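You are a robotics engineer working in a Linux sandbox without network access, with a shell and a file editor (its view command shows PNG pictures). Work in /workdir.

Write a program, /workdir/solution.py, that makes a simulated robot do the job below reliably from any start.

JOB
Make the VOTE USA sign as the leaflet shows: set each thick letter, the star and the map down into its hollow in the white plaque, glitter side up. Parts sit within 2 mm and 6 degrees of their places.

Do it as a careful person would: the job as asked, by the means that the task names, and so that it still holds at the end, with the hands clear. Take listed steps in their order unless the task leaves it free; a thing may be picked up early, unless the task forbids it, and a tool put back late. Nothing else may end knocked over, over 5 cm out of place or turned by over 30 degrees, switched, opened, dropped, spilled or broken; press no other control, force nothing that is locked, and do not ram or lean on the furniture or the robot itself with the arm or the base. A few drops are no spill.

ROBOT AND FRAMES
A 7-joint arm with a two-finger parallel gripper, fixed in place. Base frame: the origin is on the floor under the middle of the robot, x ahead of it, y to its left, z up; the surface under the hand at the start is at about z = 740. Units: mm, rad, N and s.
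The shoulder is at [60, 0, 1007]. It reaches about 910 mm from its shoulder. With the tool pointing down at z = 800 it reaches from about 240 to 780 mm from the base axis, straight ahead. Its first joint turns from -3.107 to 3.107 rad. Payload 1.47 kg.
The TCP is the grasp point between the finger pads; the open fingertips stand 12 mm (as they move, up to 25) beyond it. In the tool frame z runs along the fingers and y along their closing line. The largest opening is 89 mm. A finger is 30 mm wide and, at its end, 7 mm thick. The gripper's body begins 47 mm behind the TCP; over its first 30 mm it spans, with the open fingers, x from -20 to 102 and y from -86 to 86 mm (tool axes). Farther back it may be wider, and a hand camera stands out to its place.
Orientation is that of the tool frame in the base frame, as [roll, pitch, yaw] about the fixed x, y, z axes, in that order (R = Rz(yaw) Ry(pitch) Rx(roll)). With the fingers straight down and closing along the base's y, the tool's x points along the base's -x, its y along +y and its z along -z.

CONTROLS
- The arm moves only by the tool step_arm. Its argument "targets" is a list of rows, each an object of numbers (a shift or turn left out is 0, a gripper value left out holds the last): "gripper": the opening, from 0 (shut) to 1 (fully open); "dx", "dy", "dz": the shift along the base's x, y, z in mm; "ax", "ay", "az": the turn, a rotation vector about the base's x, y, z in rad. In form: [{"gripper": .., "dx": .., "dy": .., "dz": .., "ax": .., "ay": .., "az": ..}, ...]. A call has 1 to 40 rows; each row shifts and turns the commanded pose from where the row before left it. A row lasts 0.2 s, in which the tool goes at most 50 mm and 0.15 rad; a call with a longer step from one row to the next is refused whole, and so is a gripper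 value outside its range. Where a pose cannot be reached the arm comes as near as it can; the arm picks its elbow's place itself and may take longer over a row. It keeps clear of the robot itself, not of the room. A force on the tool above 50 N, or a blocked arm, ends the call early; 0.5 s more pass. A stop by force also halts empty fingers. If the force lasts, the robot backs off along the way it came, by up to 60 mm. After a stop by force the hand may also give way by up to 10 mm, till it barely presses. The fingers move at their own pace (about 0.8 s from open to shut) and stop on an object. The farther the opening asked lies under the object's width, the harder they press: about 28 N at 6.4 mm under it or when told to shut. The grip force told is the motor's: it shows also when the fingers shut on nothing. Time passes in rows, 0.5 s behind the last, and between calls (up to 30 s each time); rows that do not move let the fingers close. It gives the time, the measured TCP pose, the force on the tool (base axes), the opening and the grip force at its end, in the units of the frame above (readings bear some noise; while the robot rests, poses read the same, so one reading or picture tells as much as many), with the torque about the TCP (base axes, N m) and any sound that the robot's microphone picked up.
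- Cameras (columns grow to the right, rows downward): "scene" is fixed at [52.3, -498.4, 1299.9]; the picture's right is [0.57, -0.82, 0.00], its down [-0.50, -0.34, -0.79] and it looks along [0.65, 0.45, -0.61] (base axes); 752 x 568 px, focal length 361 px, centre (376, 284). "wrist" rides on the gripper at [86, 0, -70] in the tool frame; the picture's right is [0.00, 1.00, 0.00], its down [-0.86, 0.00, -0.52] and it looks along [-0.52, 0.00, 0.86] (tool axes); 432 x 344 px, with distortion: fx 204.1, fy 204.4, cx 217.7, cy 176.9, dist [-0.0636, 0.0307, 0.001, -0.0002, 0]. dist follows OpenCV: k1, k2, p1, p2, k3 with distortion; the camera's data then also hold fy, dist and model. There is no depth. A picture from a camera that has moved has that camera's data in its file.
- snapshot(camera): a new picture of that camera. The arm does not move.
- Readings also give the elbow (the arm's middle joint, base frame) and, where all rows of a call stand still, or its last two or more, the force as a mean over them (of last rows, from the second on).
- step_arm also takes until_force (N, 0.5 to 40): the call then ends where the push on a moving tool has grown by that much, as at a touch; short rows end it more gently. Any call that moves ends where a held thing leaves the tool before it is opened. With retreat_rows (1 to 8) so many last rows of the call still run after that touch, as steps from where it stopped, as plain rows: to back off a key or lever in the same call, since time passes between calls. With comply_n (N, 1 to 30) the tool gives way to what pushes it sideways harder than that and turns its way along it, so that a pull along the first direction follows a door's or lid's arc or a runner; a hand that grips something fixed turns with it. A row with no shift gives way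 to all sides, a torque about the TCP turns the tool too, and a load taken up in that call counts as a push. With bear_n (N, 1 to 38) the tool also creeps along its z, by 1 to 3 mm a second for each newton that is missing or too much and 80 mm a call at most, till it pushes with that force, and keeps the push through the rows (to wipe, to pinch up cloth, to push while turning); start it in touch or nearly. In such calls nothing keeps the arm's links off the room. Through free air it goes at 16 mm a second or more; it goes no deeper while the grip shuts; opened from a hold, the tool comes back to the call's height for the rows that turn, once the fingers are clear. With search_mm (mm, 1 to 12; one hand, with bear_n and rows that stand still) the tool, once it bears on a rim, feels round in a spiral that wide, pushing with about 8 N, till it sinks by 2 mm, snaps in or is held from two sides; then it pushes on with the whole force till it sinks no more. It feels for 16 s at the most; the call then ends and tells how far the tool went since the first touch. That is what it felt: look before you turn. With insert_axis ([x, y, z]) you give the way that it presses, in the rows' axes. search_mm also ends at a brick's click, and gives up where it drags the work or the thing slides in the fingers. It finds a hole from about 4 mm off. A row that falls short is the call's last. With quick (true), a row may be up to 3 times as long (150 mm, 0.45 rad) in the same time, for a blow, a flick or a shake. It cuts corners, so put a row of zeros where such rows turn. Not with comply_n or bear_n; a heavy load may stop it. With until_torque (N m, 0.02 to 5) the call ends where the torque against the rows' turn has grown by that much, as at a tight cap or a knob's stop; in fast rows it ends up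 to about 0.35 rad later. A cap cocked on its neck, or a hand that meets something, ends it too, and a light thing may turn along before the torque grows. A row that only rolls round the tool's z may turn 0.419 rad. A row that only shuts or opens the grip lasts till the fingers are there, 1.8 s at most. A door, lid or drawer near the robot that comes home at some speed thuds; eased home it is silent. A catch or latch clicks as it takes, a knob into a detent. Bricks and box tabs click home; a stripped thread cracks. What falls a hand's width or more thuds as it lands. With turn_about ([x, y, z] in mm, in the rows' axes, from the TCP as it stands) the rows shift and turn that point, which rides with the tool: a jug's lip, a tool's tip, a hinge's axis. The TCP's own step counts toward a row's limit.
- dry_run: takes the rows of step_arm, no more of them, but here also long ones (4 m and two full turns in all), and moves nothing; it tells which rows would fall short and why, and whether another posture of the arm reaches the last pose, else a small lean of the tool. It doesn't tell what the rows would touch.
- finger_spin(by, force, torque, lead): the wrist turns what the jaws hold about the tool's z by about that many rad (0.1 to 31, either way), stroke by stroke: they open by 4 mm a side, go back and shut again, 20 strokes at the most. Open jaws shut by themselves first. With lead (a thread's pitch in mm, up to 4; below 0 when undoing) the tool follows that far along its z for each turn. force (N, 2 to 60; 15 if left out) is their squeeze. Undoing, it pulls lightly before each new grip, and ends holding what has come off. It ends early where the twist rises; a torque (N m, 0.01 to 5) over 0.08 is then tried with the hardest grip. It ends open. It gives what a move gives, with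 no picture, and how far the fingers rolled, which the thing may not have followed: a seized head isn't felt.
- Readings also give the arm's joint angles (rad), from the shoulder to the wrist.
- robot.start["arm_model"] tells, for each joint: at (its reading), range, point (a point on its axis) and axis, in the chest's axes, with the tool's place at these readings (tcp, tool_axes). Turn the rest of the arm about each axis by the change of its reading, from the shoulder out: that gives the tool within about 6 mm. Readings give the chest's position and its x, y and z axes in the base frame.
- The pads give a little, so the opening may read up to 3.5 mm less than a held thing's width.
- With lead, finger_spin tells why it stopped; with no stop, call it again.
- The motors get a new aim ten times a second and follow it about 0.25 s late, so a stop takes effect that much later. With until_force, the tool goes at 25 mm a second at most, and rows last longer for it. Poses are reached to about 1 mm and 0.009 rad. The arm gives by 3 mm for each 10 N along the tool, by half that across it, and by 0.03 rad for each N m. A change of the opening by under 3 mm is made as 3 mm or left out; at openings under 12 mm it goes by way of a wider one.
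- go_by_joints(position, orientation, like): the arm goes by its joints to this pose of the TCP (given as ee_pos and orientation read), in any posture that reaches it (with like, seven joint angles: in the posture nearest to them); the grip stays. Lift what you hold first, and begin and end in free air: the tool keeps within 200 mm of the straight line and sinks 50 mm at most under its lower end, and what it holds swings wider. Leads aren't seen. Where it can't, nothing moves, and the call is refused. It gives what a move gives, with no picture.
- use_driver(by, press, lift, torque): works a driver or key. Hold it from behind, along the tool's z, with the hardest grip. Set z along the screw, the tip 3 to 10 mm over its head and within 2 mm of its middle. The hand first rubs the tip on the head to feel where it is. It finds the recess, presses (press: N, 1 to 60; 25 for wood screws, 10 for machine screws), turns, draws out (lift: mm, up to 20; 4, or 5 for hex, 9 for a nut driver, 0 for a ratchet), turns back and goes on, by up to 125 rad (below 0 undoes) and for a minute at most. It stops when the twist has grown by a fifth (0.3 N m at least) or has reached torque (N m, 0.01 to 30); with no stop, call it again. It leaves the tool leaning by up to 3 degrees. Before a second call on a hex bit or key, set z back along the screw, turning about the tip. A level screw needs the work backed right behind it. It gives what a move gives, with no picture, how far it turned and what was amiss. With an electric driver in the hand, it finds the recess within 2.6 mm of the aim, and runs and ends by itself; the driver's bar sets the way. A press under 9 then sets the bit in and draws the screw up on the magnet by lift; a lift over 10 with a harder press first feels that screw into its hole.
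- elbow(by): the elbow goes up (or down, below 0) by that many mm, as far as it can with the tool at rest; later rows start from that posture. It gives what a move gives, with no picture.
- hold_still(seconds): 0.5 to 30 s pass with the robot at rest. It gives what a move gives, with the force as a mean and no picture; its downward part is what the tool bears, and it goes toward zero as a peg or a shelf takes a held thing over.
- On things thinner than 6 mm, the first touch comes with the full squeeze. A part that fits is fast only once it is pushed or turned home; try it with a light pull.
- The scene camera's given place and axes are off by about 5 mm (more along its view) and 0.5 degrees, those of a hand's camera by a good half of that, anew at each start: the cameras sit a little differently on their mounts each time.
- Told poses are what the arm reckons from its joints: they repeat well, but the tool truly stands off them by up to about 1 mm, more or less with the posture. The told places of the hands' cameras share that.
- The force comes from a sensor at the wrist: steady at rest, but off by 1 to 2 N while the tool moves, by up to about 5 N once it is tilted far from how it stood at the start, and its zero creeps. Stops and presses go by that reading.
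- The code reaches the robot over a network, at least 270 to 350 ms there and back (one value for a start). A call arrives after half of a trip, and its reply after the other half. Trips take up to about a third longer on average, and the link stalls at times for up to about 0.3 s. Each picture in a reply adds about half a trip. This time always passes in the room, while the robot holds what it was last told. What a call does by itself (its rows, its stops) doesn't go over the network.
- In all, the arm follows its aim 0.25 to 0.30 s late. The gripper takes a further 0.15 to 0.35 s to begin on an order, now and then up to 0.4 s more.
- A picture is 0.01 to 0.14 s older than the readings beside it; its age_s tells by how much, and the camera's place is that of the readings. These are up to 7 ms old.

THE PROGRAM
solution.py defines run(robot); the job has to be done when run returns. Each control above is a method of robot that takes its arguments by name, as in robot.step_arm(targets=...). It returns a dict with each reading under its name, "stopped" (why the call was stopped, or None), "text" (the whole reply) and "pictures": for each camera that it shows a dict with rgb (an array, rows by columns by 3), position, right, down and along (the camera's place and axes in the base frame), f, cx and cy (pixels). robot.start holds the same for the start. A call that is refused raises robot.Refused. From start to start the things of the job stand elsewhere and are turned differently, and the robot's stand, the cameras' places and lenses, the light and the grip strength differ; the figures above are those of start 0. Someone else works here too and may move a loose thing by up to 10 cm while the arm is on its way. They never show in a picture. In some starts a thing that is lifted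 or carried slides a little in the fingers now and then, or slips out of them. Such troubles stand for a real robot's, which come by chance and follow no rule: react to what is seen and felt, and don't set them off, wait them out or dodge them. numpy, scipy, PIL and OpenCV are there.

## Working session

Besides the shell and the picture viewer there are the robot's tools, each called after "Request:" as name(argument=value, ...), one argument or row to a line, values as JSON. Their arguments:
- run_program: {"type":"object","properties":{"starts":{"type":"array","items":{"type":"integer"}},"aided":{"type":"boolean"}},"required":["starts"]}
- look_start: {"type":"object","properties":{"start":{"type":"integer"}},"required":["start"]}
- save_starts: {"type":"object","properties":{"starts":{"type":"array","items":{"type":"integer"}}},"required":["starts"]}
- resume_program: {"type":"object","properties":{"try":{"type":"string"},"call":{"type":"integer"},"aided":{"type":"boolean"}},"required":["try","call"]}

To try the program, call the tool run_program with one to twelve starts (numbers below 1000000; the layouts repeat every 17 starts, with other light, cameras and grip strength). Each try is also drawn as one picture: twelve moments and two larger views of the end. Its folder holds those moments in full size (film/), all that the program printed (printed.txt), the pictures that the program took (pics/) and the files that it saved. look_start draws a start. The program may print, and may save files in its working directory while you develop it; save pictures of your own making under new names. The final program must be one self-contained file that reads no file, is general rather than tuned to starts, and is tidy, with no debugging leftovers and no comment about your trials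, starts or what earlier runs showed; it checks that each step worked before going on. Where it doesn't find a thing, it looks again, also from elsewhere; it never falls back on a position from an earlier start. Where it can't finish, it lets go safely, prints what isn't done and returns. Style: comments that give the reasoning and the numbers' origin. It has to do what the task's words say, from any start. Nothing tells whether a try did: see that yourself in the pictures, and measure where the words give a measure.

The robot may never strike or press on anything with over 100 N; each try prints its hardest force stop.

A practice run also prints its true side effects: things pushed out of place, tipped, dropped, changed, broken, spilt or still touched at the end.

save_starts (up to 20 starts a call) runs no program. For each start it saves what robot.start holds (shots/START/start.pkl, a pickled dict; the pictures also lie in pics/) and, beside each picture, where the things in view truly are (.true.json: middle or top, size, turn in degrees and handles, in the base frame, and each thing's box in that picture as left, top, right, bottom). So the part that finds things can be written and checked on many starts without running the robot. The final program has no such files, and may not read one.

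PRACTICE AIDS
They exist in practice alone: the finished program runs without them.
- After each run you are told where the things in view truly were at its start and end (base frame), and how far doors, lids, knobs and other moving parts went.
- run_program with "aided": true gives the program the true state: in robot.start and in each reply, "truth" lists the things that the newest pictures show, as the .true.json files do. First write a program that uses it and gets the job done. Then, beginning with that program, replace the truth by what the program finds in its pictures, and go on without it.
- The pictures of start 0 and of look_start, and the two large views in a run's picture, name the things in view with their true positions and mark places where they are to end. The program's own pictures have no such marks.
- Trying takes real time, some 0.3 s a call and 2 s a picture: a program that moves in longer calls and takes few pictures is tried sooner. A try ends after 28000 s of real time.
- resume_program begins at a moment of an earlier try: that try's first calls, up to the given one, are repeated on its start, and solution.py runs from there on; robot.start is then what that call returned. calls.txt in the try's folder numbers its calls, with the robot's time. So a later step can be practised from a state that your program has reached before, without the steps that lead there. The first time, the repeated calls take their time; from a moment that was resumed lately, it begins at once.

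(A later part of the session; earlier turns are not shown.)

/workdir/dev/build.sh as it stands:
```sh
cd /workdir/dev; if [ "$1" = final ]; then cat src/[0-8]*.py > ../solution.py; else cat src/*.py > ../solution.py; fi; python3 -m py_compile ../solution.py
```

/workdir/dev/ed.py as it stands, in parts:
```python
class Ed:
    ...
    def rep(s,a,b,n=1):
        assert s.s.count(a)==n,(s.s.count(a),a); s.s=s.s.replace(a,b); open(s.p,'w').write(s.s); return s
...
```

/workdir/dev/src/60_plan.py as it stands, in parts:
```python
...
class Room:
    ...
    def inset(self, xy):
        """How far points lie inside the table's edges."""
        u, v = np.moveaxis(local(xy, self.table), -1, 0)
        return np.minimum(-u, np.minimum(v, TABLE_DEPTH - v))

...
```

```bash
cd /workdir; sed -n 1,290p dev/src/80_job.py
```

```text
# ---------------------------------------------------------------- the job

SURE = 0.7  # share of an outline that has to lie on edges for a thing to count as recognised
RELEASE = 3.0  # by which each pad opens from a seated part

# Where a part is tried in its hollow: the middle, then two rings of a lattice finer than the play.
OFFSETS = np.array([(0, 0, 0)] + [(*(radius * unit(np.radians(angle + start))), 0)
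                                  for radius, start in ((0.7, 0), (1.3, 30))
                                  for angle in (0, 180, 60, 240, 120, 300)])

# origin: the middle of the held part's underside, in the tool frame. heading: its yaw less the tool's.
Hold = collections.namedtuple("Hold", "part origin heading opening")


class GiveUp(Exception):
    """The job cannot go on."""


class Job:
    def __init__(self, robot):
        self.robot, self.arm = robot, Arm(robot)
        self.room = None
        self.plaque, self.top = None, 740.0 + PLAQUE_HEIGHT  # the top is measured by touch later
        self.loose = {}  # part: its last Sighting
        self.seated = []
        self.hold = None

    # ------------------------------------------------------------ getting about

    def travel(self, goal):
        """Go to a pose by a free way; False if there is none or the arm was stopped."""
        arm, carrying = self.arm, self.hold is not None
        arm.lean = np.zeros(3)
        way = self.room.route(arm.aim, goal, arm.opening, carrying)
        return way is not None and all(arm.go(pose, step=20 if carrying else 40) for pose in way)

    def hover(self, poses):
        return np.where(np.arange(5) == 2, self.room.z + HOVER, poses)

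    def look_down(self, xy, height=HOVER, skip=0):
        """A view from as straight above a point as the room allows, or None."""
        target = np.r_[xy[:2], self.room.z + PART_HEIGHT]
        poses = self.room.viewpoints(target, height, self.arm.camera, self.arm.aim[3])
        for pose in poses[skip::10][:4]:
            if self.travel(pose):
                if self.arm.opening < FULL_OPENING - 3:
                    self.arm.open_to(FULL_OPENING)
                return self.arm.look()
        return None

    def things(self, but=None):
        """What lies on the table, as (shape, pose, top)."""
        return ([(PLAQUE, self.plaque, self.top)]
                + [(part, self.home(part), self.seated_top) for part in self.seated if part is not but]
                + [(part, seen.pose, seen.top) for part, seen in self.loose.items() if part is not but])

    def home(self, part):
        return compose(self.plaque, part.home)

    @property
    def seated_top(self):
        return self.top - HOLLOW_DEPTH + PART_HEIGHT

    # ------------------------------------------------------------ learning the place

    def spot_plaque(self):
        """The plaque's rough pose. The arm may hide it from the fixed camera, so it turns and looks."""
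        arm = self.arm
        scene = View(self.robot.start["pictures"]["scene"])
        for turn in (None, 1.3, 0, -1.3, -2.5, 2.5):
            if turn is not None:
                arm.go(np.r_[arm.aim[:3], bearing(arm.aim) - turn, 0])
                scene = View(self.robot.snapshot(camera="scene")["pictures"]["scene"])
            pose, score = max((spot_plaque(view, (350, 0), 550, self.top) for view in (scene, arm.look())),
                              key=lambda found: found[1])
            if score > 0.4:
                return pose
        raise GiveUp("the plaque was not found")

    def circle_plaque(self):
        """Views from high above the plaque, all round; they give its pose and a first calibration."""
        arm = self.arm
        high = self.top + 285  # the fingertips pass over the leaflet
        arm.lift_to(max(high, arm.aim[2]))
        for _ in range(3):
            outward = bearing(self.plaque)
            spot = np.r_[self.plaque[:2] - 30 * unit(outward), high]
            side = np.sign(bearing(arm.aim) - arm.aim[3]) or 1
            views = []
            for turn in (2.4, 1.4, 0.45, -0.45, -1.4, -2.4):
                arm.go(np.r_[spot, outward - side * turn, 0])
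                views.append(arm.look())
            self.plaque, _ = spot_plaque(views[-1], self.plaque, 130, self.top)
            plaque, _, mount, shares = calibrate(views, self.plaque, self.top, arm.mount, (10, 6, 3, 2))
            if shares.min() > 0.6:  # otherwise it was moved between the views
                self.plaque, arm.mount = plaque, mount
                for view in views:
                    view.set_mount(mount)
                return views
        raise GiveUp("the plaque could not be measured")

    def measure_room(self, views):
        """Find the table's front, then go along it, looking ahead, to its end; then the leaflet."""
        arm, z = self.arm, self.top - PLAQUE_HEIGHT
        front = find_front(views, self.plaque, z)
        if front is None:
            raise GiveUp("the table's edge was not found")
        end, u, along = None, 0.0, []
        for _ in range(4):
            for turn in (-0.35, 0.35):  # two views, so that the fingers hide nothing in both
                pose = unwound(np.r_[placed([u, 130], front), arm.aim[2], front[2] + np.pi + turn, 0])
                pose[3] = bearing(pose) + np.clip(pose[3] - bearing(pose), -2.4, 2.4)
                if reachable(pose):
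                    arm.go(pose)
                    along.append(arm.look())
            end = find_end(views + along, front, self.plaque, z)
            room_left = 350 if end is None else local(end[:2], front)[0] - u
            if room_left < 280:
                break
            u += room_left - 230
        if end is None:
            end = compose(front, [u + 230, 0, 0])  # the table goes on farther than the arm can reach
        self.room = Room(end, z, find_leaflet(views + along, end, z))

    def feel(self, places, height):
        """The height that the shut fingers feel at one of these places, within 10 mm; or None."""
        arm, tip = self.arm, fingertip(0)
        poses = unwound([np.r_[xy[:2], height + tip, arm.aim[3] + turn, 0]
                         for xy in places for turn in np.radians(np.arange(0, 360, 15))])
        poses = poses[reachable(poses) & (self.room.clearance(poses, 0) > TIGHT)]
        for pose in poses[np.argsort(abs(poses[:, 3] - arm.aim[3]), kind="stable")][:3]:
            arm.open_to(0)
            if self.travel(self.hover(pose)):
                arm.lift_to(pose[2] + 10)
                touched = not arm.lower_to(pose[2] - 10, step=1.5)
                height = arm.position[2] - tip
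                self.let_go(0)
                return height if touched else None
        return None

    def touch_plaque(self):
        """Feel the plaque's height, on the bare strip between its two rows."""
        top = self.feel(placed([[-20, 0], [-70, 0], [30, 0]], self.plaque), self.top)
        if top is not None:
            self.top, self.room.z = top, top - PLAQUE_HEIGHT
        return top is not None

    def refine_camera(self, high_views):
        """Add close views of both ends of the plaque, from either side, to the calibration."""
        arm, views = self.arm, []
        arm.lift_to(self.room.z + 110)
        arm.open_to(FULL_OPENING)
        for turn, x in ((1.5, -60), (1.5, 60), (0, 0), (-1.5, 60), (-1.5, -60)):
            pose = np.r_[placed([x, 0], self.plaque), self.room.z + 110, 0, 0]
            pose[3] = bearing(pose) + turn * np.sign(high_views[-1].hand[1][1, 0] or 1)
            if reachable(pose) and self.room.clearance(pose, FULL_OPENING) > MARGIN and self.travel(pose):
                views.append(arm.look())
        plaque, _, mount, shares = calibrate(high_views + views, self.plaque, self.top, arm.mount, (5, 3, 2, 2))
        if len(views) < 2 or shares.min() < 0.6:
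            return False
        self.plaque, arm.mount = plaque, mount
        return True

    def learn_place(self):
        self.plaque = self.spot_plaque()
        for _ in range(3):
            views = self.circle_plaque()
            self.measure_room(views)
            if self.touch_plaque() and self.refine_camera(views):
                return
        raise GiveUp("the camera could not be calibrated")

    # ------------------------------------------------------------ keeping track of things

    def track_plaque(self, view):
        """Measure the plaque anew in this view; if it has been moved, find it. False if that fails."""
        empty = [part for part in PARTS if part not in self.seated]
        pose, top, (seen, matched) = fit_plaque([view], self.plaque, self.top, empty)
        if matched < 0.5 * seen or seen < 40:
            pose, _ = spot_plaque(view, self.plaque, 130, self.top)
            pose, top, (seen, matched) = fit_plaque([view], pose, self.top, empty)
        if matched < 0.5 * seen or seen < 40:
            return False
        self.plaque = pose
        return True

    def missing(self):
        return [part for part in PARTS if part not in self.seated and part not in self.loose]

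    def recognise(self, view, xy, half, res):
        """Bring the loose parts within half of a point up to date. Gives the places where something
        looks like a part without being recognised, the likeliest first."""
        top = self.room.z + PART_HEIGHT
        grid, matches = match_parts(view, [part for part in PARTS if part not in self.seated], xy, half, top, res)
        on_table = ((self.room.inset(grid.xy) > 0) & (self.room.gap(grid.points) > 5)
                    & (PLAQUE.distance(grid.points, self.plaque) > 0))
        found, likeness = [], 0
        for part, (score, yaw) in matches.items():
            pose, best = grid.peak(score * on_table, yaw)
            if best > 0.3:
                found.append((part, fit_part([view], part, pose, top)))
            # The pale star and map match about 0.2 lower than the letters.
            likeness = np.maximum(likeness, (score + (0 if part.gold else 0.2)) * on_table)
        taken = []
        for part, seen in sorted(found, key=lambda pair: -pair[1].share):
            if seen.share > SURE and all(np.linalg.norm(seen.pose[:2] - other) > 20 for other in taken):
                self.loose = {other: known for other, known in self.loose.items()
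                              if np.linalg.norm(known.pose[:2] - seen.pose[:2]) > 20}
                self.loose[part] = seen
                taken.append(seen.pose[:2])
        for shape, pose, _ in self.things():
            likeness = likeness * (shape.distance(grid.points, pose) > 12)
        places = []
        while np.max(likeness) > 0.55:
            place, _ = grid.peak(likeness, likeness)
            places.append(place[:2])
            likeness *= np.linalg.norm(grid.xy - place[:2], axis=-1) > 35
        return places

    def search(self, wanted):
        """Look over the table until the wanted parts are found; then closely at doubtful places."""
        start = local(self.plaque[:2], self.room.table)[0] - 250
        spots = [(u, v) for row, u in enumerate(np.arange(-90, start, -170))
                 for v in ((90, 230, 370) if row == 0 else (220, 80) if row % 2 else (80, 220))]
        doubtful = []
        for spot in placed(np.array(spots, float), self.room.table):
            if not set(wanted) & set(self.missing()):
                return
            view = self.look_down(spot, 170)
            doubtful += self.recognise(view, spot, 150, 1.5) if view else []
        visited = []
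        for place in doubtful:
            known = visited + [seen.pose[:2] for seen in self.loose.values()]
            if set(wanted) & set(self.missing()) and all(np.linalg.norm(xy - place) > 25 for xy in known):
                visited.append(place)
                view = self.look_down(place)
                if view:
                    self.recognise(view, place, 60, 1.0)

    def locate(self, part):
        """A fresh view from above in which the part is recognised, or None."""
        for _ in range(4):
            if part not in self.loose:
                self.search([part])
            if part not in self.loose:
                return None
            xy = self.loose.pop(part).pose[:2]
            for skip, half in ((0, 60), (3, 120)):  # the second view is from elsewhere, against glare
                view = self.look_down(xy, HOVER + 20 * skip, skip)
                if view:
                    self.recognise(view, xy, half, 1.0)
                if part in self.loose:
                    if skip == 0 and np.linalg.norm(self.loose[part].pose[:2] - xy) < 15:
                        return view
                    break
        return None

    # ------------------------------------------------------------ choosing grips

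    def grip_costs(self, grips, pose, underside, slack, things):
        """Tool poses for these grips on a part at this pose, and how awkward each is (inf: impossible)."""
        poses = tool_for(grips.tool, pose, underside)
        openings = grips.width + 2 * slack
        room = np.minimum(self.room.clearance(poses, openings), self.room.clearance(self.hover(poses), openings))
        cost = np.full(len(poses), np.inf)
        good = reachable(poses) & (room > TIGHT) & (openings < FULL_OPENING)
        fingers = finger_gap(poses[good], openings[good], things)
        cost[good] = np.where(fingers > 2, 4 / np.maximum(fingers, 1) + 15 / room[good], np.inf)
        return poses, cost

    def setting_costs(self, part):
        """The grips that can set a part into its hollow, what each costs there, and the part's turn
        against the hollow (other than 0 only for a symmetric part)."""
        grips = grips_of(part, SETTING_TILTS, SETTING_TIPS)
        twists = np.arange(part.symmetry) * 2 * np.pi / part.symmetry
        # Across the part's height the fingers come to stand in the free strips beside its row.
        costs = np.array([2 * abs(np.sin(grips.tool[:, 3] + twist)) + self.grip_costs(
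            grips, self.home(part) + [0, 0, twist], self.top - HOLLOW_DEPTH, RELEASE, self.things(but=part))[1]
            for twist in twists])
        cost = costs.min(0) + 6 * abs(grips.tool[:, 4]) - 0.4 * grips.firmness + 0.03 * grips.width
        good = np.isfinite(cost) & (grips.firmness > 3)
        return Grip(*(column[good] for column in grips)), cost[good], twists[costs.argmin(0)][good]

    def setting_grip(self, part):
        """The best grip by which a part can be taken where it lies and set into its hollow:
        (tool pose, width, turn of the part against its hollow), or None."""
        grips, there, twists = self.setting_costs(part)
        poses, here = self.grip_costs(grips, self.loose[part].pose, self.room.z, SLACK, self.things(but=part))
        if not np.isfinite(here).any():
```

```bash
cd /workdir; sed -n 291,560p dev/src/80_job.py; cat dev/src/99_debug.py
```

```text
            return None
        k = np.argmin(here + there)
        return poses[k], grips.width[k], twists[k]

    def shifting_grip(self, part):
        """The best of all grips by which a part can be taken where it lies: (tool pose, width), or None."""
        grips, seen = grips_of(part, SHIFTING_TILTS, SHIFTING_TIPS), self.loose[part]
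        poses, cost = self.grip_costs(grips, seen.pose, seen.top - PART_HEIGHT, SLACK, self.things(but=part))
        cost += 4 * abs(grips.tool[:, 4]) - 0.4 * grips.firmness + 0.02 * grips.width
        k = np.argmin(cost)
        return (poses[k], grips.width[k]) if np.isfinite(cost[k]) else None

    def roomy_poses(self, part, tool, width):
        """Poses on free table, the best first, at which a part can be set down with the tool at this
        pose in its frame and then be taken by a grip that sets it into its hollow."""
        others = self.things(but=part)
        spots = placed(corners(np.arange(-900, -60, 15), np.arange(55, 330, 15), [self.room.z]), self.room.table)
        free = np.min([shape.distance(spots, pose) for shape, pose, _ in others], 0) - part.radius
        free = np.minimum(free, self.room.gap(spots) - part.radius - 10)
        cost = 0.01 * np.linalg.norm(spots[:, :2] - self.plaque[:2], axis=1) + 100 / np.clip(free, 1, 40)
        # The table left of the plaque belongs to the next job.
        cost += 3 * (local(spots, self.room.table)[:, 0] < local(self.plaque[:2], self.room.table)[0])
        grips, there, _ = self.setting_costs(part)
        now = Grip(tool[None], np.array([width]), None)
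        tried = []
        for spot in spots[np.argsort(cost)][np.sort(cost) < 20]:
            if any(np.linalg.norm(spot - other) < 40 for other in tried):
                continue
            tried.append(spot)
            poses = [np.r_[spot[:2], yaw] for yaw in np.radians(np.arange(0, 360, 20))]
            costs = [self.grip_costs(now, pose, self.room.z, SLACK, others)[1][0]
                     + np.min(there + self.grip_costs(grips, pose, self.room.z, SLACK + 3, others)[1], initial=np.inf)
                     + 0.2 * abs(wrap(pose[2] + tool[3] - bearing(spot))) for pose in poses]
            if np.isfinite(min(costs)):
                yield poses[np.argmin(costs)]

    def dragging_way(self, part):
        """How a fingertip on its top can pull a part towards the open: (tool pose, shift), or None."""
        seen, others, room = self.loose[part], self.things(but=part), self.room
        steps = np.linspace(0, 1, 14)[:, None, None]
        ways = np.vstack([length * unit(room.table[2] + np.radians(np.arange(0, 360, 10)))
                          for length in (40, 80, 130)])
        swept = at_height(placed(trace(part.outer, 4)[0], seen.pose) + (steps * ways)[:, :, None], room.z)
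        near = np.min([shape.distance(swept, pose) for shape, pose, _ in others], 0).min(-1)
        wall, edge = room.gap(swept).min(-1), room.inset(swept).min(-1)
        far = np.linalg.norm(swept.mean(2)[..., :2] - SHOULDER[:2], axis=-1)
        ease = np.minimum(wall, 80) + 2 * np.minimum(near, 20) - 0.5 * np.maximum(far - 680, 0)
        gain = ease[-1] - ease[0] - 0.05 * np.linalg.norm(ways, axis=1)
        for gap, enough in ((near, 3), (wall, 5), (edge, 15)):
            gain[(gap < np.minimum(gap[0], enough) - 0.5).any(0)] = 0
        # The fingers' lowest edge bears on the part behind its middle, so that it cannot tip forward.
        core = placed(part.core, seen.pose)
        poses = np.array([(0, 0, 0, yaw, tilt) for yaw in room.table[2] + np.radians(np.arange(0, 360, 5))
                          for tilt in DRAGGING_TILTS])
        lowest = np.stack([-np.sign(poses[:, 4]) * FINGER_WIDTH / 2, 0 * poses[:, 4], 0 * poses[:, 4] + fingertip(0)], 1)
        reach = np.einsum("nij,nj->ni", tool_axes(poses), lowest)
        for way in ways[np.argsort(-gain)[:np.sum(gain > 5)]]:
            behind = seen.pose[:2] - 6 * way / np.linalg.norm(way)
            poses[:, :3] = np.r_[core[np.argmin(np.linalg.norm(core - behind, axis=1))], seen.top] - reach
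            track = unwound(poses) + steps * np.r_[way, 0, 0, 0]
            track = np.concatenate([track, self.hover(track[[0, -1]])])
            gap = np.where(reachable(track), room.clearance(track, 0), 0).min(0)
            gap *= finger_gap(track[0], 0 * gap, others) > 2
            if gap.max() > TIGHT:
                return track[0, np.argmax(np.minimum(gap, 20) - 5 * abs(poses[:, 4]) - 99 * (gap <= TIGHT))], way
        return None

    # ------------------------------------------------------------ handling

    def pick(self, part, top_view, pose, width):
        """Take a part with the tool at this pose; False if it is not where it was or was not caught.

        The pads centre the part and partly square it. Where it lies along them is taken from the
        view from above, since the camera sees a gripped part only at a slant.
        """
        arm, seen = self.arm, self.loose[part]
        arm.open_to(width + 2 * SLACK)
        if not self.travel(self.hover(pose)):
            return False
        again = fit_part([top_view, arm.look()], part, seen.pose, seen.top, play=0.3)
        if again.share < 0.4 or np.linalg.norm(again.pose[:2] - seen.pose[:2]) > 1.5:
            return False
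        arm.lift_to(pose[2] + 20)
        arm.settle(pose)
        down = arm.lower_to(pose[2])
        close = fit_part([arm.look()], part, again.pose, again.top)
        if not down or close.share < 0.3 or np.linalg.norm(close.pose[:2] - again.pose[:2]) > 3:
            arm.lift_to(self.room.z + HOVER)
            return False
        arm.grip()
        if abs(arm.opening + 1.5 - width) > 4:
            self.let_go(width + 2 * SLACK)
            return False
        level = arm.pose[[0, 1, 3]]
        found, planned = relative(again.pose, level), relative(seen.pose, pose[[0, 1, 3]])
        origin = np.r_[placed([found[0], planned[1]], level), seen.top - PART_HEIGHT]
        heading = planned[2] + wrap(found[2] - planned[2]) / 2
        self.hold = Hold(part, (origin - arm.position) @ arm.rotation, heading, arm.opening)
        del self.loose[part]
        arm.lift_to(self.room.z + HOVER)
        return True

    def let_go(self, opening):
        self.hold = None
        self.arm.open_to(opening)
        self.arm.lift_to(self.room.z + HOVER)

    def tool_at(self, pose, underside):
        """The tool pose that brings the held part to this pose, with its underside at this height."""
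        tool = np.r_[0, 0, 0, pose[2] - self.hold.heading, self.arm.aim[4]]
        tool[:3] = np.r_[pose[:2], underside] - tool_axes(tool) @ self.hold.origin
        return unwound(tool)

    def set_down(self, pose):
        """Set the held part on the table at this pose; False if that cannot be done."""
        arm, goal = self.arm, self.tool_at(pose, self.room.z)
        if not self.travel(self.hover(goal)):
            return False
        arm.lift_to(goal[2] + PART_HEIGHT + 12)
        arm.lower_to(goal[2] - 4)
        if arm.position[2] > goal[2] + PART_HEIGHT - 3:  # it stands on something
            arm.lift_to(self.room.z + HOVER)
            return False
        self.loose[self.hold.part] = Sighting(pose, self.room.z + PART_HEIGHT, 1)
        self.let_go(self.hold.opening + 2 * SLACK)
        return True

    def insert(self, twist):
        """Set the held part into its hollow; False if it does not go in.

        The errors of sight and arm together are about as large as the clearance, and the plaque is
        too light to be searched on under pressure. So the part is lowered with a light touch, and
        lifted and moved a little for as long as it lands on the rim.
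        """
        arm, part = self.arm, self.hold.part

        def goal(offset):
            return self.tool_at(compose(self.home(part), offset) + [0, 0, twist], self.top - HOLLOW_DEPTH)

        for _ in range(3):
            over = self.hover(goal(OFFSETS[0]))
            if not (self.travel(over) and self.track_plaque(arm.look())):
                return False
            if np.linalg.norm(self.hover(goal(OFFSETS[0])) - over) < 5:
                break
        floor = goal(OFFSETS[0])[2]
        arm.move(goal(OFFSETS[0]) + [0, 0, HOLLOW_DEPTH + 16, 0, 0])
        arm.lower_to(floor + HOLLOW_DEPTH + 2.5)
        for count, offset in enumerate(OFFSETS):
            if count % 7 == 0 and not self.track_plaque(arm.look()):
                break
            arm.settle(goal(offset), self.hold.origin)
            arm.lower_to(floor - 3, step=1)
            over_rim = arm.position[2] - floor - HOLLOW_DEPTH
            if over_rim < -2.5:
                self.seated.append(part)
                self.let_go(self.hold.opening + 1.5 + 2 * RELEASE)
                return True
            if abs(over_rim) > 1.5:  # the part has slid in the fingers and has to be taken anew
                break
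            arm.lift_to(arm.position[2] + 2)
        arm.lift_to(self.room.z + HOVER)
        return False

    def is_seated(self, part):
        """A part that leans on the rim of its hollow stands at least 3 mm too high in the middle."""
        top = self.feel([self.home(part)], self.seated_top)
        return top is not None and abs(top - self.seated_top) < 2

    def shift(self, part, view):
        """Carry a part to a roomy spot; False if there is no way to."""
        seen, grip = self.loose[part], self.shifting_grip(part)
        if grip is None:
            return False
        pose, width = grip
        tool = np.r_[local(pose[:2], seen.pose), pose[2] - seen.top + PART_HEIGHT, pose[3] - seen.pose[2], pose[4]]
        targets = list(itertools.islice(self.roomy_poses(part, tool, width), 3))
        if targets and self.pick(part, view, pose, width):
            self.put_away(targets + [seen.pose])
        return bool(targets)

    def drag(self, part):
        """Pull a part that the open fingers cannot get at towards the open; False if there is no way to."""
        arm, seen, plan = self.arm, self.loose[part], self.dragging_way(part)
        if plan is None:
            return False
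        pose, way = plan
        arm.open_to(0)
        if not self.travel(self.hover(pose)):
            return False
        arm.settle(pose)
        if not arm.lower_to(pose[2] - 6, step=1.5) and arm.position[2] < pose[2] + 4:
            arm.lift_to(arm.aim[2] - 2)  # about 6 N, as the arm gives
            arm.move(arm.aim + np.r_[way, 0, 0, 0], step=5)
            self.loose[part] = seen._replace(pose=seen.pose + np.r_[way, 0])
        arm.lift_to(self.room.z + HOVER)
        return True

    def make_room(self, part, view):
        """Move a part to where it can be gripped, or else a neighbour that is in the way."""
        if self.shift(part, view) or self.drag(part):
            return True
        distance = {other: np.linalg.norm(seen.pose[:2] - self.loose[part].pose[:2])
                    for other, seen in self.loose.items() if other is not part}
        for other in sorted(distance, key=distance.get):
            view = distance[other] < 150 and self.locate(other)
            if view and (self.shift(other, view) or self.drag(other)):
                return True
        return False

    def put_away(self, poses):
        """Set the held part down at the first of these poses that works."""
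        if not any(self.set_down(pose) for pose in poses):
            raise GiveUp("a part could not be set down")

    def attempt(self, part):
        """Bring a part one step nearer to its hollow; False if nothing can be done for it."""
        view = self.locate(part)
        if view is None:
            return False
        grip, lay = self.setting_grip(part), self.loose[part].pose
        if grip is None:
            return self.make_room(part, view)
        pose, width, twist = grip
        if self.pick(part, view, pose, width):
            if not self.insert(twist):
                self.put_away([lay])
            elif not self.is_seated(part):
                self.seated.remove(part)
                self.after_loss(part, self.home(part))
        return True

    def after_loss(self, part, xy):
        for k in range(3):
            self.look_down(xy, 110, 3 * k)
        self.loose[part] = Sighting(np.r_[xy[:2], 0], self.room.z + PART_HEIGHT, 0)

    def place(self, part):
        for _ in range(10):
            try:
                if not self.attempt(part):
                    return False
            except Slipped:
                lost, xy = self.hold.part, self.arm.position
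                self.let_go(self.arm.opening)
                self.after_loss(lost, xy)
            if part in self.seated:
                return True
        return False

    def run(self):
        self.learn_place()
        self.search(PARTS)
        for part in PARTS:
            self.place(part)


def run(robot):
    Job(robot).run()

import pickle, time, sys, traceback, inspect
np.set_printoptions(suppress=True, precision=2, linewidth=200)
LOG=[]; OUT=open('notes.txt','w'); CTX={}
def note(*a):
    j=CTX.get('job')
    print('%5.0f'%(j.arm.reading['time'] if j else 0),*[round(float(x),2) if isinstance(x,(float,np.floating)) else x for x in a],file=OUT,flush=True)
def callers(n=3): 
    f=sys._getframe(2); o=[]
    while f and len(o)<n:
        if f.f_code.co_name not in('g','<genexpr>'): o.append(f.f_code.co_name)
        f=f.f_back
    return '/'.join(o)
def look(self):
    r=self.robot.snapshot(camera='wrist'); j=CTX['job']
    tag=callers()
    LOG.append(dict(tag=tag,pic=r['pictures']['wrist'],truth=r.get('truth'),mount=self.mount,r={k:v for k,v in self.reading.items() if k not in('pictures','truth')},hold=j.hold and (j.hold.part.name,)+tuple(j.hold[1:]),top=j.top,plaque=j.plaque,seated=[p.name for p in j.seated],loose={p.name:tuple(s) for p,s in j.loose.items()},room=j.room and (j.room.table,j.room.z,j.room.leaflet)))
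    note('#%d'%(len(LOG)-1),tag,self.pose)
    return View(r['pictures']['wrist'], self.mount, (self.position, self.rotation, self.opening))
Arm.look=look
_move=Arm.move
def move(self,goal,*a,**k):
    c=callers(3); j=CTX['job']; CTX['n']=CTX.get('n',0)+c.startswith('settle')
    if 'lower_to/insert' in c and j.hold: CTX['s']=turned((self.position+self.rotation@j.hold.origin)[:2]-j.home(j.hold.part)[:2],-self.pose[3])
    try: ok=_move(self,goal,*a,**k)
    except Slipped:
        note('SLIP',j.hold and j.hold.part.name,c,self.pose,self.opening,self.reading['stopped']); raise
    st=self.reading['stopped'] or ''
    if 'lower_to/insert' in c and k.get('step')==1 and j.hold:
        p=self.position+self.rotation@j.hold.origin; h=j.home(j.hold.part); yaw=self.pose[3]+j.hold.heading
        per=2*np.pi/j.hold.part.symmetry
        note('TOUCH',j.hold.part.name,'%.2f %.2f %.2f %.2f'%(*turned(p[:2]-h[:2],-self.pose[3]),np.degrees((yaw-h[2]+per/2)%per-per/2),p[2]-j.top+6),CTX.pop('n',0),'from %.2f %.2f'%tuple(CTX['s']),'' if 'changed by' in st else st[:200] or 'NOSTOP')
    elif not ok and not ('changed by' in st and ('feel' in c or 'set_down' in c)): note('STOP',c,self.pose-goal,self.reading['force'],self.opening,st[:200],'reach' if 'out of reach' in self.reading['text'] else '')
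    if c.startswith('drag'): note('  dragmove',self.pose-goal,self.reading['force'])
    return ok
Arm.move=move
def spy(name,show=lambda r:r,quiet=lambda r:False):
    if not hasattr(Job,name): return
    f=getattr(Job,name)
    def g(self,*a,**k):
        r=f(self,*a,**k)
        if not quiet(r): note('  ',name,*[x.name for x in a if isinstance(x,Part)],show(r))
        return r
    setattr(Job,name,g)
_fit=fit_part
def fit_part(views,part,*a,**k):
    r=_fit(views,part,*a,**k); c=callers(1); j=CTX['job']
    if c=='recognise': CTX.setdefault('f',[]).append('%s%.2f'%(part.name,r.share))
    else: note('   fit',c,part.name,relative(r.pose,j.arm.pose[[0,1,3]])*[1,1,57.3],r.top-j.top,r.share)
    return r
spy('recognise',lambda r:(len(r),' '.join(CTX.pop('f',[]))))
for n in 'pick insert is_seated place shift set_down setting_grip shifting_grip rescue drag dragging_way'.split(): spy(n)
spy('feel',lambda r:r and r-CTX['job'].top); spy('track_plaque',quiet=lambda r:r); spy('travel',quiet=lambda r:r); spy('locate',quiet=lambda r:r)
_init=Job.__init__
def init(self,robot):
    CTX['job']=self; _init(self,robot)
Job.__init__=init
_run=run
def run(robot):
    try: _run(robot)
    except Exception: traceback.print_exc(); traceback.print_exc(file=OUT)
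    finally:
        j=CTX['job']; note('END',''.join(p.name for p in j.seated),j.top,'cpu',time.process_time())
        pickle.dump(LOG,open('log.pkl','wb'))
```

```bash
cd /workdir; cat dev/lib.py dev/mock.py dev/sum.sh dev/ed.py dev/t15.py
```

```text
import glob,sys,time,pickle
sys.path.insert(0,'/workdir/dev')
exec(''.join(open(f).read() for f in sorted(glob.glob('/workdir/dev/src/[0-8]*.py'))))
from util import tile,save,start
from data import log,T
np.set_printoptions(suppress=True,precision=2,linewidth=170)
def hand_of(r): return (np.array(r['ee_pos']),Rotation.from_euler('xyz',r['orientation']).as_matrix(),r['opening'])
def view_of(l,mount=np.zeros(6)):
    return View(l['pic'],mount if 'dist' in l['pic'] else np.zeros(6),hand_of(l['r']) if 'dist' in l['pic'] else None)
P={p.name:p for p in PARTS}
def pname(n): return n.split()[1].upper() if 'letter' in n else n.split()[2]
def tpose(t):
    p=np.r_[t['centre'][:2],np.radians(t['yaw'])]
    return compose(p,[0,-2.25,0]) if 'star' in t['name'] else p
def runlog(pat): return pickle.load(open(sorted(glob.glob(f'/workdir/runs/{pat}/log.pkl'))[-1],'rb'))
def V_(l): return view_of(l,l['mount'])
def bright(im,g=.7): return (255*(np.clip(im,0,255)/255)**g).astype(np.uint8)
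def job_at(l):
    j=Job.__new__(Job); j.room=Room(*l['room']); j.plaque=l['plaque']; j.top=l['top']; j.hold=None
    j.loose={P[n]:Sighting(*s) for n,s in l['loose'].items()}; j.seated=[P[n] for n in l['seated']]
    return j
from lib import *
import lib
class MArm:
    def __init__(s): s.opening=88.9; s.lean=0; s.camera=np.array([86,0,-70.]); s.log=[]
    def go(s,p,step=0): s.aim=np.array(p); return True
    def open_to(s,o): s.opening=min(o,88.9)
    def lift_to(s,z): s.aim=s.aim.copy(); s.aim[2]=z
    def look(s): return True
class MJob(Job):
    def __init__(s,n,jit=None):
        t=T(n); rooms=pickle.load(open('/workdir/dev/room.pkl','rb')); s.room=Room(rooms[n][0],740.,rooms[n][1]); s.top=758.
        s.plaque=tpose(t['sign plaque']); s.arm=MArm(); s.arm.aim=unwound(np.r_[s.plaque[:2],1040,0,0]); s.hold=None; s.seated=[]; s.out=[]
        s.loose={P[pname(k)]:Sighting(tpose(v),756.,1) for k,v in t.items() if 'thick' in k}
        if jit is not None:
            for p,se in s.loose.items(): s.loose[p]=se._replace(pose=se.pose+jit.normal(0,1,3)*[1.5,1.5,.02])
            s.room.table=s.room.table+jit.normal(0,1,3)*[1.5,1.5,.003]; s.room.leaflet=s.room.leaflet+jit.normal(0,1,3)*[1.5,1.5,.003]
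    def locate(s,part):
        v=s.look_down(s.loose[part].pose)
        if not v: s.out.append('NOVIEW')
        return True
    def pick(s,part,view,pose,width):
        s.arm.open_to(width+10)
        if not s.travel(s.hover(pose)): s.out.append('NOWAY'); return False
        seen=s.loose.pop(part); s.hold=Hold(part,(np.r_[seen.pose[:2],740]-pose[:3])@tool_axes(pose),seen.pose[2]-pose[3],width); s.arm.opening=width
        s.out.append('%s%s'%(part.name,'(%.1f)'%pose[4] if pose[4] else '')); return True
    def set_down(s,pose):
        if not s.travel(s.hover(s.tool_at(pose,740))): s.out.append('NOWAYdown'); return False
        s.loose[s.hold.part]=Sighting(pose,756.,1); s.hold=None; s.out.append('>%d,%d'%tuple(local(pose[:2],s.room.table))); return True
    def insert(s,twist):
        if not s.travel(s.hover(s.tool_at(s.home(s.hold.part)+[0,0,twist],752))): s.out.append('NOWAYin'); return False
        s.seated.append(s.hold.part); s.hold=None; return True
    def is_seated(s,p): return True
    def drag(s,part):
        plan=s.dragging_way(part)
        if plan is None: return False
        pose,way=plan; s.arm.open_to(0)
        if not s.travel(s.hover(pose)): s.out.append('NOWAYdrag'); return False
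        s.out.append('DRAG%s(t%.1f,%s,c%.0f)'%(part.name,pose[4],turned(way,-s.room.table[2]).round(),s.room.clearance(pose,0))); s.arm.aim=s.arm.aim+np.r_[way,0,0,0]
        s.loose[part]=s.loose[part]._replace(pose=s.loose[part].pose+np.r_[way,0]); return True
if __name__=='__main__':
  for n in range(17):
    t=time.time(); j=MJob(n,np.random.default_rng(int(sys.argv[1])+n) if len(sys.argv)>1 else None)
    for p in PARTS:
        if p not in j.loose: j.out.append('?'+p.name); continue
        if not j.place(p): j.out.append('FAIL'+p.name+str(local(j.loose[p].pose[:2],j.room.table).round()))
    print(n,' '.join(j.out),'%.0fs'%(time.time()-t),flush=True)
cd /workdir/runs; for r in $1; do echo "== $r"; grep -E 'TOUCH|STOP|SLIP|Error|insert False|is_seated .* False|place .* False|shift |END|pick .* False|travel False|locate|track_plaque|set_down False|rescue' $r/notes.txt | grep -v '#' | cut -c1-170 | awk '{ if ($2=="TOUCH") printf "%s(%s %s z%.0f n%s) ", $3,$4,$5,$7,$8; else if ($2=="STOP"||$2=="SLIP"||$2=="END") {printf "\n   %s\n",$0} else printf "[%s %s %s] ",$2,$3,$4 }'; done
class Ed:
    def __init__(s,n): s.p='/workdir/dev/src/'+n; s.s=open(s.p).read()
    def rep(s,a,b,n=1):
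        assert s.s.count(a)==n,(s.s.count(a),a); s.s=s.s.replace(a,b); open(s.p,'w').write(s.s); return s
    def between(s,a,b,new):
        i=s.s.index(a); j=s.s.index(b,i) if b else len(s.s); s.s=s.s[:i]+new+s.s[j:]; open(s.p,'w').write(s.s); return s
from lib import *
def moves(run,only=None):
    L=runlog(run); last={}
    for i,l in enumerate(L):
        for t in l['truth'] or []:
            n=t['name']; 
            if 'nut' in n: continue
            c=np.r_[t['centre'],t['yaw']]
            if n in last and abs(c-last[n][1]).max()>1.5:
                p=pname(n) if 'thick' in n else n
                held=any(k['hold'] and k['hold'][0]==p for k in L[last[n][0]:i+1]) or any('shift' in k['tag'] for k in L[last[n][0]:i+1]) and 'thick' in n
                if not held: print(run,p,'#%d-%d'%(last[n][0],i),'t%.0f'%l['r']['time'],last[n][1],'->',c,l['tag'])
            last[n]=(i,c)
if __name__=='__main__':
    for d in sorted(sum([glob.glob('/workdir/runs/'+a) for a in sys.argv[1:]],[])): moves(d.split('/')[-1])
```

View /workdir/start0/pics/000_scene.png

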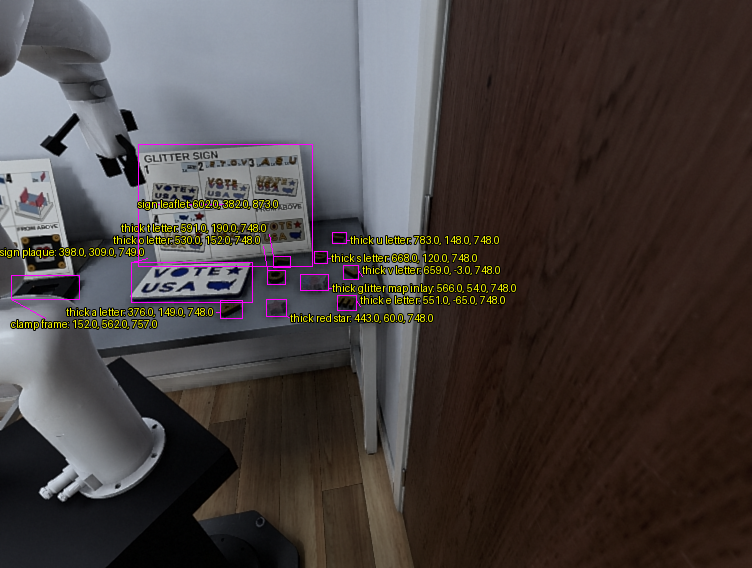

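```bash
cd /workdir/dev; python3 - <<'E'
from ed import Ed
Ed('80_job.py').rep("room.inset(swept).min(-1)","room.inset(swept[..., :2]).min(-1)")
E
(timeout 550 python3 mock.py > /tmp/m0.txt 2>&1 &) ; timeout 550 python3 mock.py 100 > /tmp/m1.txt 2>&1; sleep 5; cat /tmp/m0.txt; echo; cat /tmp/m1.txt
```

```text
0 V O T(0.2) E U(0.2) S A star map 1s
1 V O DRAGT(t0.9,[ 26. -31.],c17) T(0.8) >-450,70 T E U S A star(0.2) map 1s
2 V(0.3) >-389,145 V O T E U S A star map 1s
3 V O T E U S A ?star map 1s
4 V(-0.2) >-420,55 V O T E U S A star(-0.2) map 1s
5 V O T E(-0.2) U S(0.2) A star map 1s
6 V O T E U S(0.5) >-405,145 S A star(0.2) map 1s
7 V >-495,70 V O T E U(0.2) S A star map 1s
8 V O T E U S A star map 1s
9 V(-0.3) >-465,54 V O T(0.5) >-480,55 T E U S A star map 1s
10 V O T E U S DRAGA(t0.8,[ 27. -75.],c9) A(0.2) star map 2s
11 V O T E(0.6) >-210,160 E U S A star(0.2) map 1s
12 V O T E U S A star map 1s
13 V O T E U S A(0.8) NOWAYdown NOWAYdown >-345,69 A star(-0.2) map 2s
14 V O T E(-0.2) U S(0.2) A star map 1s
15 V(0.2) >-465,54 V O T E U S A star map(0.5) >-420,54 map 1s
16 V O T E(-0.3) >-285,54 E U S A star map 1s

0 V O T(0.2) E U(0.2) S A star map 1s
1 V O DRAGT(t0.9,[ 26. -31.],c14) T(0.8) >-450,69 T E U S A star(-0.2) map 1s
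2 V(0.3) >-390,145 V O T E U S A star map 1s
3 V O T E U S A ?star map 1s
4 V(-0.2) >-420,55 V O T E U S A star(-0.2) map 1s
5 V O T E(-0.2) U S(0.2) A star map 1s
6 V O T E U S(0.5) >-405,144 S A star(0.2) map 1s
7 V >-495,69 V O T(0.2) E U(0.2) S A star map 1s
8 V O T E U S A star map 1s
9 V(-0.3) >-480,54 V O T(0.5) >-480,54 T E U S A star map 1s
10 V O T E U S DRAGA(t0.8,[ 27. -75.],c7) A(0.2) star map 1s
11 V O T E(0.6) >-210,145 E U S A star(0.2) map 1s
12 V O T E U S A star map 1s
13 V O T E U S A(0.8) NOWAYdown NOWAYdown >-344,70 A star(-0.2) map 1s
14 V O T E(-0.2) U S(0.2) A star map 1s
15 V(0.2) >-465,55 V O T E U S A star map(0.5) >-435,55 map 2s
16 V O T E(-0.3) >-285,55 E U S A star map 1s
```

```bash
cd /workdir; sh dev/build.sh
```

```text
(no output)
```

Request:
run_program(
  starts=[18,20,19,27,30],
  aided=true,
)

```text
start 18: the program ran to its end; ended at 1008 s after 590 calls; force stops 0; side effects: none; picture: runs/015_start18/film.png
truly, at the start (base frame, mm): sign plaque middle [480.0, 309.0, 749.0], turned -47.0 degrees; thick v letter middle [547.0, 81.0, 748.0], turned 54.0 degrees; thick o letter middle [657.0, -28.0, 748.0], turned -129.0 degrees; thick t letter middle [872.0, 191.0, 748.0], turned 52.0 degrees; thick e letter middle [411.0, 125.0, 748.0], turned 26.0 degrees; thick u letter middle [646.0, -104.0, 748.0], turned 44.0 degrees; thick s letter middle [731.0, 15.0, 748.0], turned -61.0 degrees; thick a letter middle [482.0, 138.0, 748.0], turned 146.0 degrees; thick red star middle [796.0, 140.0, 748.0], turned 85.0 degrees; thick glitter map inlay middle [650.0, 150.0, 748.0], turned -25.0 degrees; thumb nut middle [176.0, 446.0, 746.0], turned -45.0 degrees; clamp frame middle [223.0, 562.0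, 757.0], turned -43.0 degrees; frame rest middle [223.0, 562.0, 746.0], turned -45.0 degrees; thumb nut middle [121.0, 473.0, 746.0], turned -45.0 degrees
truly, at the end (base frame, mm): sign plaque middle [480.0, 309.0, 749.0], turned -47.0 degrees; thick u letter middle [646.0, -104.0, 748.0], turned 44.0 degrees; thick s letter middle [731.0, 15.0, 748.0], turned -61.0 degrees; thick a letter middle [480.0, 140.0, 748.0], turned 147.0 degrees; thick red star middle [796.0, 140.0, 748.0], turned 85.0 degrees; thick glitter map inlay middle [650.0, 150.0, 748.0], turned -25.0 degrees; sign leaflet middle [672.0, 382.0, 873.0], turned -45.0 degrees

start 20: the program ran to its end; ended at 656 s after 359 calls; force stops 0; side effects: none; picture: runs/015_start20/film.png
truly, at the start (base frame, mm): sign plaque middle [327.0, 485.0, 749.0], turned -49.0 degrees; thick v letter middle [679.0, 193.0, 748.0], turned -15.0 degrees; thick o letter middle [506.0, 266.0, 748.0], turned -40.0 degrees; thick t letter middle [260.0, 381.0, 748.0], turned -168.0 degrees; thick e letter middle [552.0, 123.0, 748.0], turned 128.0 degrees; thick u letter middle [549.0, 326.0, 748.0], turned 12.0 degrees; thick s letter middle [459.0, 350.0, 748.0], turned 9.0 degrees; thick a letter middle [416.0, 256.0, 748.0], turned 3.0 degrees; thick glitter map inlay middle [572.0, 214.0, 748.0], turned -53.0 degrees
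truly, at the end (base frame, mm): sign plaque middle [327.0, 484.0, 749.0], turned -49.0 degrees; thick v letter middle [288.0, 580.0, 760.0], turned -49.0 degrees; thick o letter middle [321.0, 541.0, 760.0], turned -59.0 degrees; thick t letter middle [352.0, 504.0, 760.0], turned -49.0 degrees; thick e letter middle [380.0, 472.0, 760.0], turned -49.0 degrees; thick u letter middle [240.0, 536.0, 760.0], turned -49.0 degrees; thick s letter middle [268.0, 504.0, 760.0], turned 130.0 degrees; thick a letter middle [300.0, 466.0, 760.0], turned -49.0 degrees; thick glitter map inlay middle [352.0, 406.0, 760.0], turned -50.0 degrees; sign leaflet middle [602.0, 518.0, 873.0], turned -47.0 degrees; clamp frame middle [117.0, 739.0, 757.0], turned -43.0 degrees; frame rest middle [117.0, 739.0, 746.0], turned -45.0 degrees

start 19: the program ran to its end; ended at 778 s after 417 calls; force stops 0; side effects: none; picture: runs/015_start19/film.png
truly, at the start (base frame, mm): sign plaque middle [338.0, 474.0, 749.0], turned 117.0 degrees; thick v letter middle [818.0, 245.0, 748.0], turned -177.0 degrees; thick o letter middle [582.0, 44.0, 748.0], turned -161.0 degrees; thick t letter middle [747.0, 132.0, 748.0], turned -59.0 degrees; thick e letter middle [678.0, 100.0, 748.0], turned -44.0 degrees; thick u letter middle [466.0, 143.0, 748.0], turned 19.0 degrees; thick s letter middle [534.0, 288.0, 748.0], turned -17.0 degrees; thick a letter middle [396.0, 269.0, 748.0], turned 25.0 degrees; thick red star middle [660.0, 195.0, 748.0], turned 165.0 degrees; thick glitter map inlay middle [586.0, 146.0, 748.0], turned -46.0 degrees
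truly, at the end (base frame, mm): sign plaque middle [338.0, 474.0, 749.0], turned 117.0 degrees; thick o letter middle [331.0, 418.0, 760.0], turned 46.0 degrees; thick t letter middle [309.0, 461.0, 760.0], turned 117.0 degrees; thick e letter middle [289.0, 499.0, 760.0], turned 117.0 degrees; thick u letter middle [410.0, 404.0, 760.0], turned 117.0 degrees; thick s letter middle [391.0, 442.0, 760.0], turned 117.0 degrees; thick red star middle [267.0, 547.0, 760.0], turned 45.0 degrees; thick glitter map inlay middle [332.0, 557.0, 760.0], turned 117.0 degrees; clamp frame middle [188.0, 668.0, 757.0], turned -43.0 degrees; frame rest middle [188.0, 668.0, 746.0], turned -45.0 degrees; thumb nut middle [141.0, 552.0, 746.0], turned -45.0 degrees; thumb nut middle [86.0, 579.0, 746.0], turned -45.0 degrees; sign leaflet middle [629.0, 499.0, 873.0], turned -45.0 degrees; mold box leaflet middle [192.0, 934.0, 873.0], turned -45.0 degrees

start 27: the program ran to its end; ended at 2069 s after 1191 calls; force stops 0; side effects: none; picture: runs/015_start27/film.png
truly, at the start (base frame, mm): sign plaque middle [368.0, 403.0, 749.0], turned -45.0 degrees; thick v letter middle [627.0, 88.0, 748.0], turned 129.0 degrees; thick o letter middle [370.0, 199.0, 748.0], turned -16.0 degrees; thick t letter middle [512.0, 228.0, 748.0], turned 122.0 degrees; thick e letter middle [539.0, 2.0, 748.0], turned -13.0 degrees; thick u letter middle [603.0, 202.0, 748.0], turned -151.0 degrees; thick s letter middle [482.0, 164.0, 748.0], turned 17.0 degrees; thick a letter middle [764.0, 311.0, 748.0], turned -38.0 degrees; thick red star middle [684.0, 169.0, 748.0], turned 30.0 degrees; thick glitter map inlay middle [560.0, 119.0, 748.0], turned -120.0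 degrees; door middle [192.0, -475.0, 999.0], turned to 0.0 degrees (shut 0.0, open 100.0)
truly, at the end (base frame, mm): sign plaque middle [368.0, 403.0, 749.0], turned -45.0 degrees; thick v letter middle [321.0, 495.0, 760.0], turned -45.0 degrees; thick o letter middle [339.0, 396.0, 766.0], turned 24.0 degrees; thick t letter middle [478.0, 295.0, 748.0], turned 51.0 degrees; thick e letter middle [421.0, 395.0, 760.0], turned -45.0 degrees; thick u letter middle [277.0, 449.0, 760.0], turned -45.0 degrees; thick s letter middle [307.0, 418.0, 760.0], turned 136.0 degrees; thick a letter middle [343.0, 231.0, 748.0], turned -1.0 degrees; thick red star middle [684.0, 169.0, 748.0], turned 30.0 degrees; thick glitter map inlay middle [399.0, 326.0, 760.0], turned -45.0 degrees; sign leaflet middle [566.0, 488.0, 873.0], turned -45.0 degrees
truly, parts that move: door turns from 0 (shut) to 100 (open) degrees: 0 at the start, 0 to 0 on the way, 0 at the end

start 30: the program ran to its end; ended at 757 s after 419 calls; force stops 0; side effects: none; picture: runs/015_start30/film.png
truly, at the start (base frame, mm): sign plaque middle [457.0, 338.0, 749.0], turned -44.0 degrees; thick v letter middle [614.0, 59.0, 748.0], turned -89.0 degrees; thick o letter middle [487.0, 144.0, 748.0], turned 173.0 degrees; thick t letter middle [558.0, 198.0, 748.0], turned 50.0 degrees; thick e letter middle [697.0, 71.0, 748.0], turned -28.0 degrees; thick u letter middle [558.0, 108.0, 748.0], turned -41.0 degrees; thick s letter middle [337.0, 250.0, 748.0], turned -176.0 degrees; thick red star middle [780.0, 123.0, 748.0], turned -17.0 degrees; thick glitter map inlay middle [648.0, 172.0, 748.0], turned 4.0 degrees; thumb nut middle [141.0, 482.0, 746.0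], turned -45.0 degrees; thumb nut middle [86.0, 508.0, 746.0], turned -45.0 degrees; clamp frame middle [188.0, 597.0, 757.0], turned -43.0 degrees; frame rest middle [188.0, 597.0, 746.0], turned -45.0 degrees; thumb nut middle [59.0, 564.0, 746.0], turned -45.0 degrees
truly, at the end (base frame, mm): sign plaque middle [457.0, 338.0, 749.0], turned -44.0 degrees; thick v letter middle [409.0, 430.0, 760.0], turned -44.0 degrees; thick o letter middle [445.0, 395.0, 760.0], turned 8.0 degrees; thick t letter middle [480.0, 360.0, 760.0], turned -45.0 degrees; thick e letter middle [511.0, 331.0, 760.0], turned -44.0 degrees; thick u letter middle [365.0, 383.0, 760.0], turned -45.0 degrees; thick s letter middle [397.0, 353.0, 760.0], turned -45.0 degrees; thick a letter middle [432.0, 319.0, 760.0], turned -44.0 degrees; thick red star middle [545.0, 292.0, 760.0], turned 172.0 degrees; thick glitter map inlay middle [489.0, 262.0, 760.0], turned -44.0 degrees; sign leaflet middle [631.0, 429.0, 873.0], turned -45.0 degrees; thumb nut middle [141.0, 482.0, 746.0], turned -45.0 degrees
```

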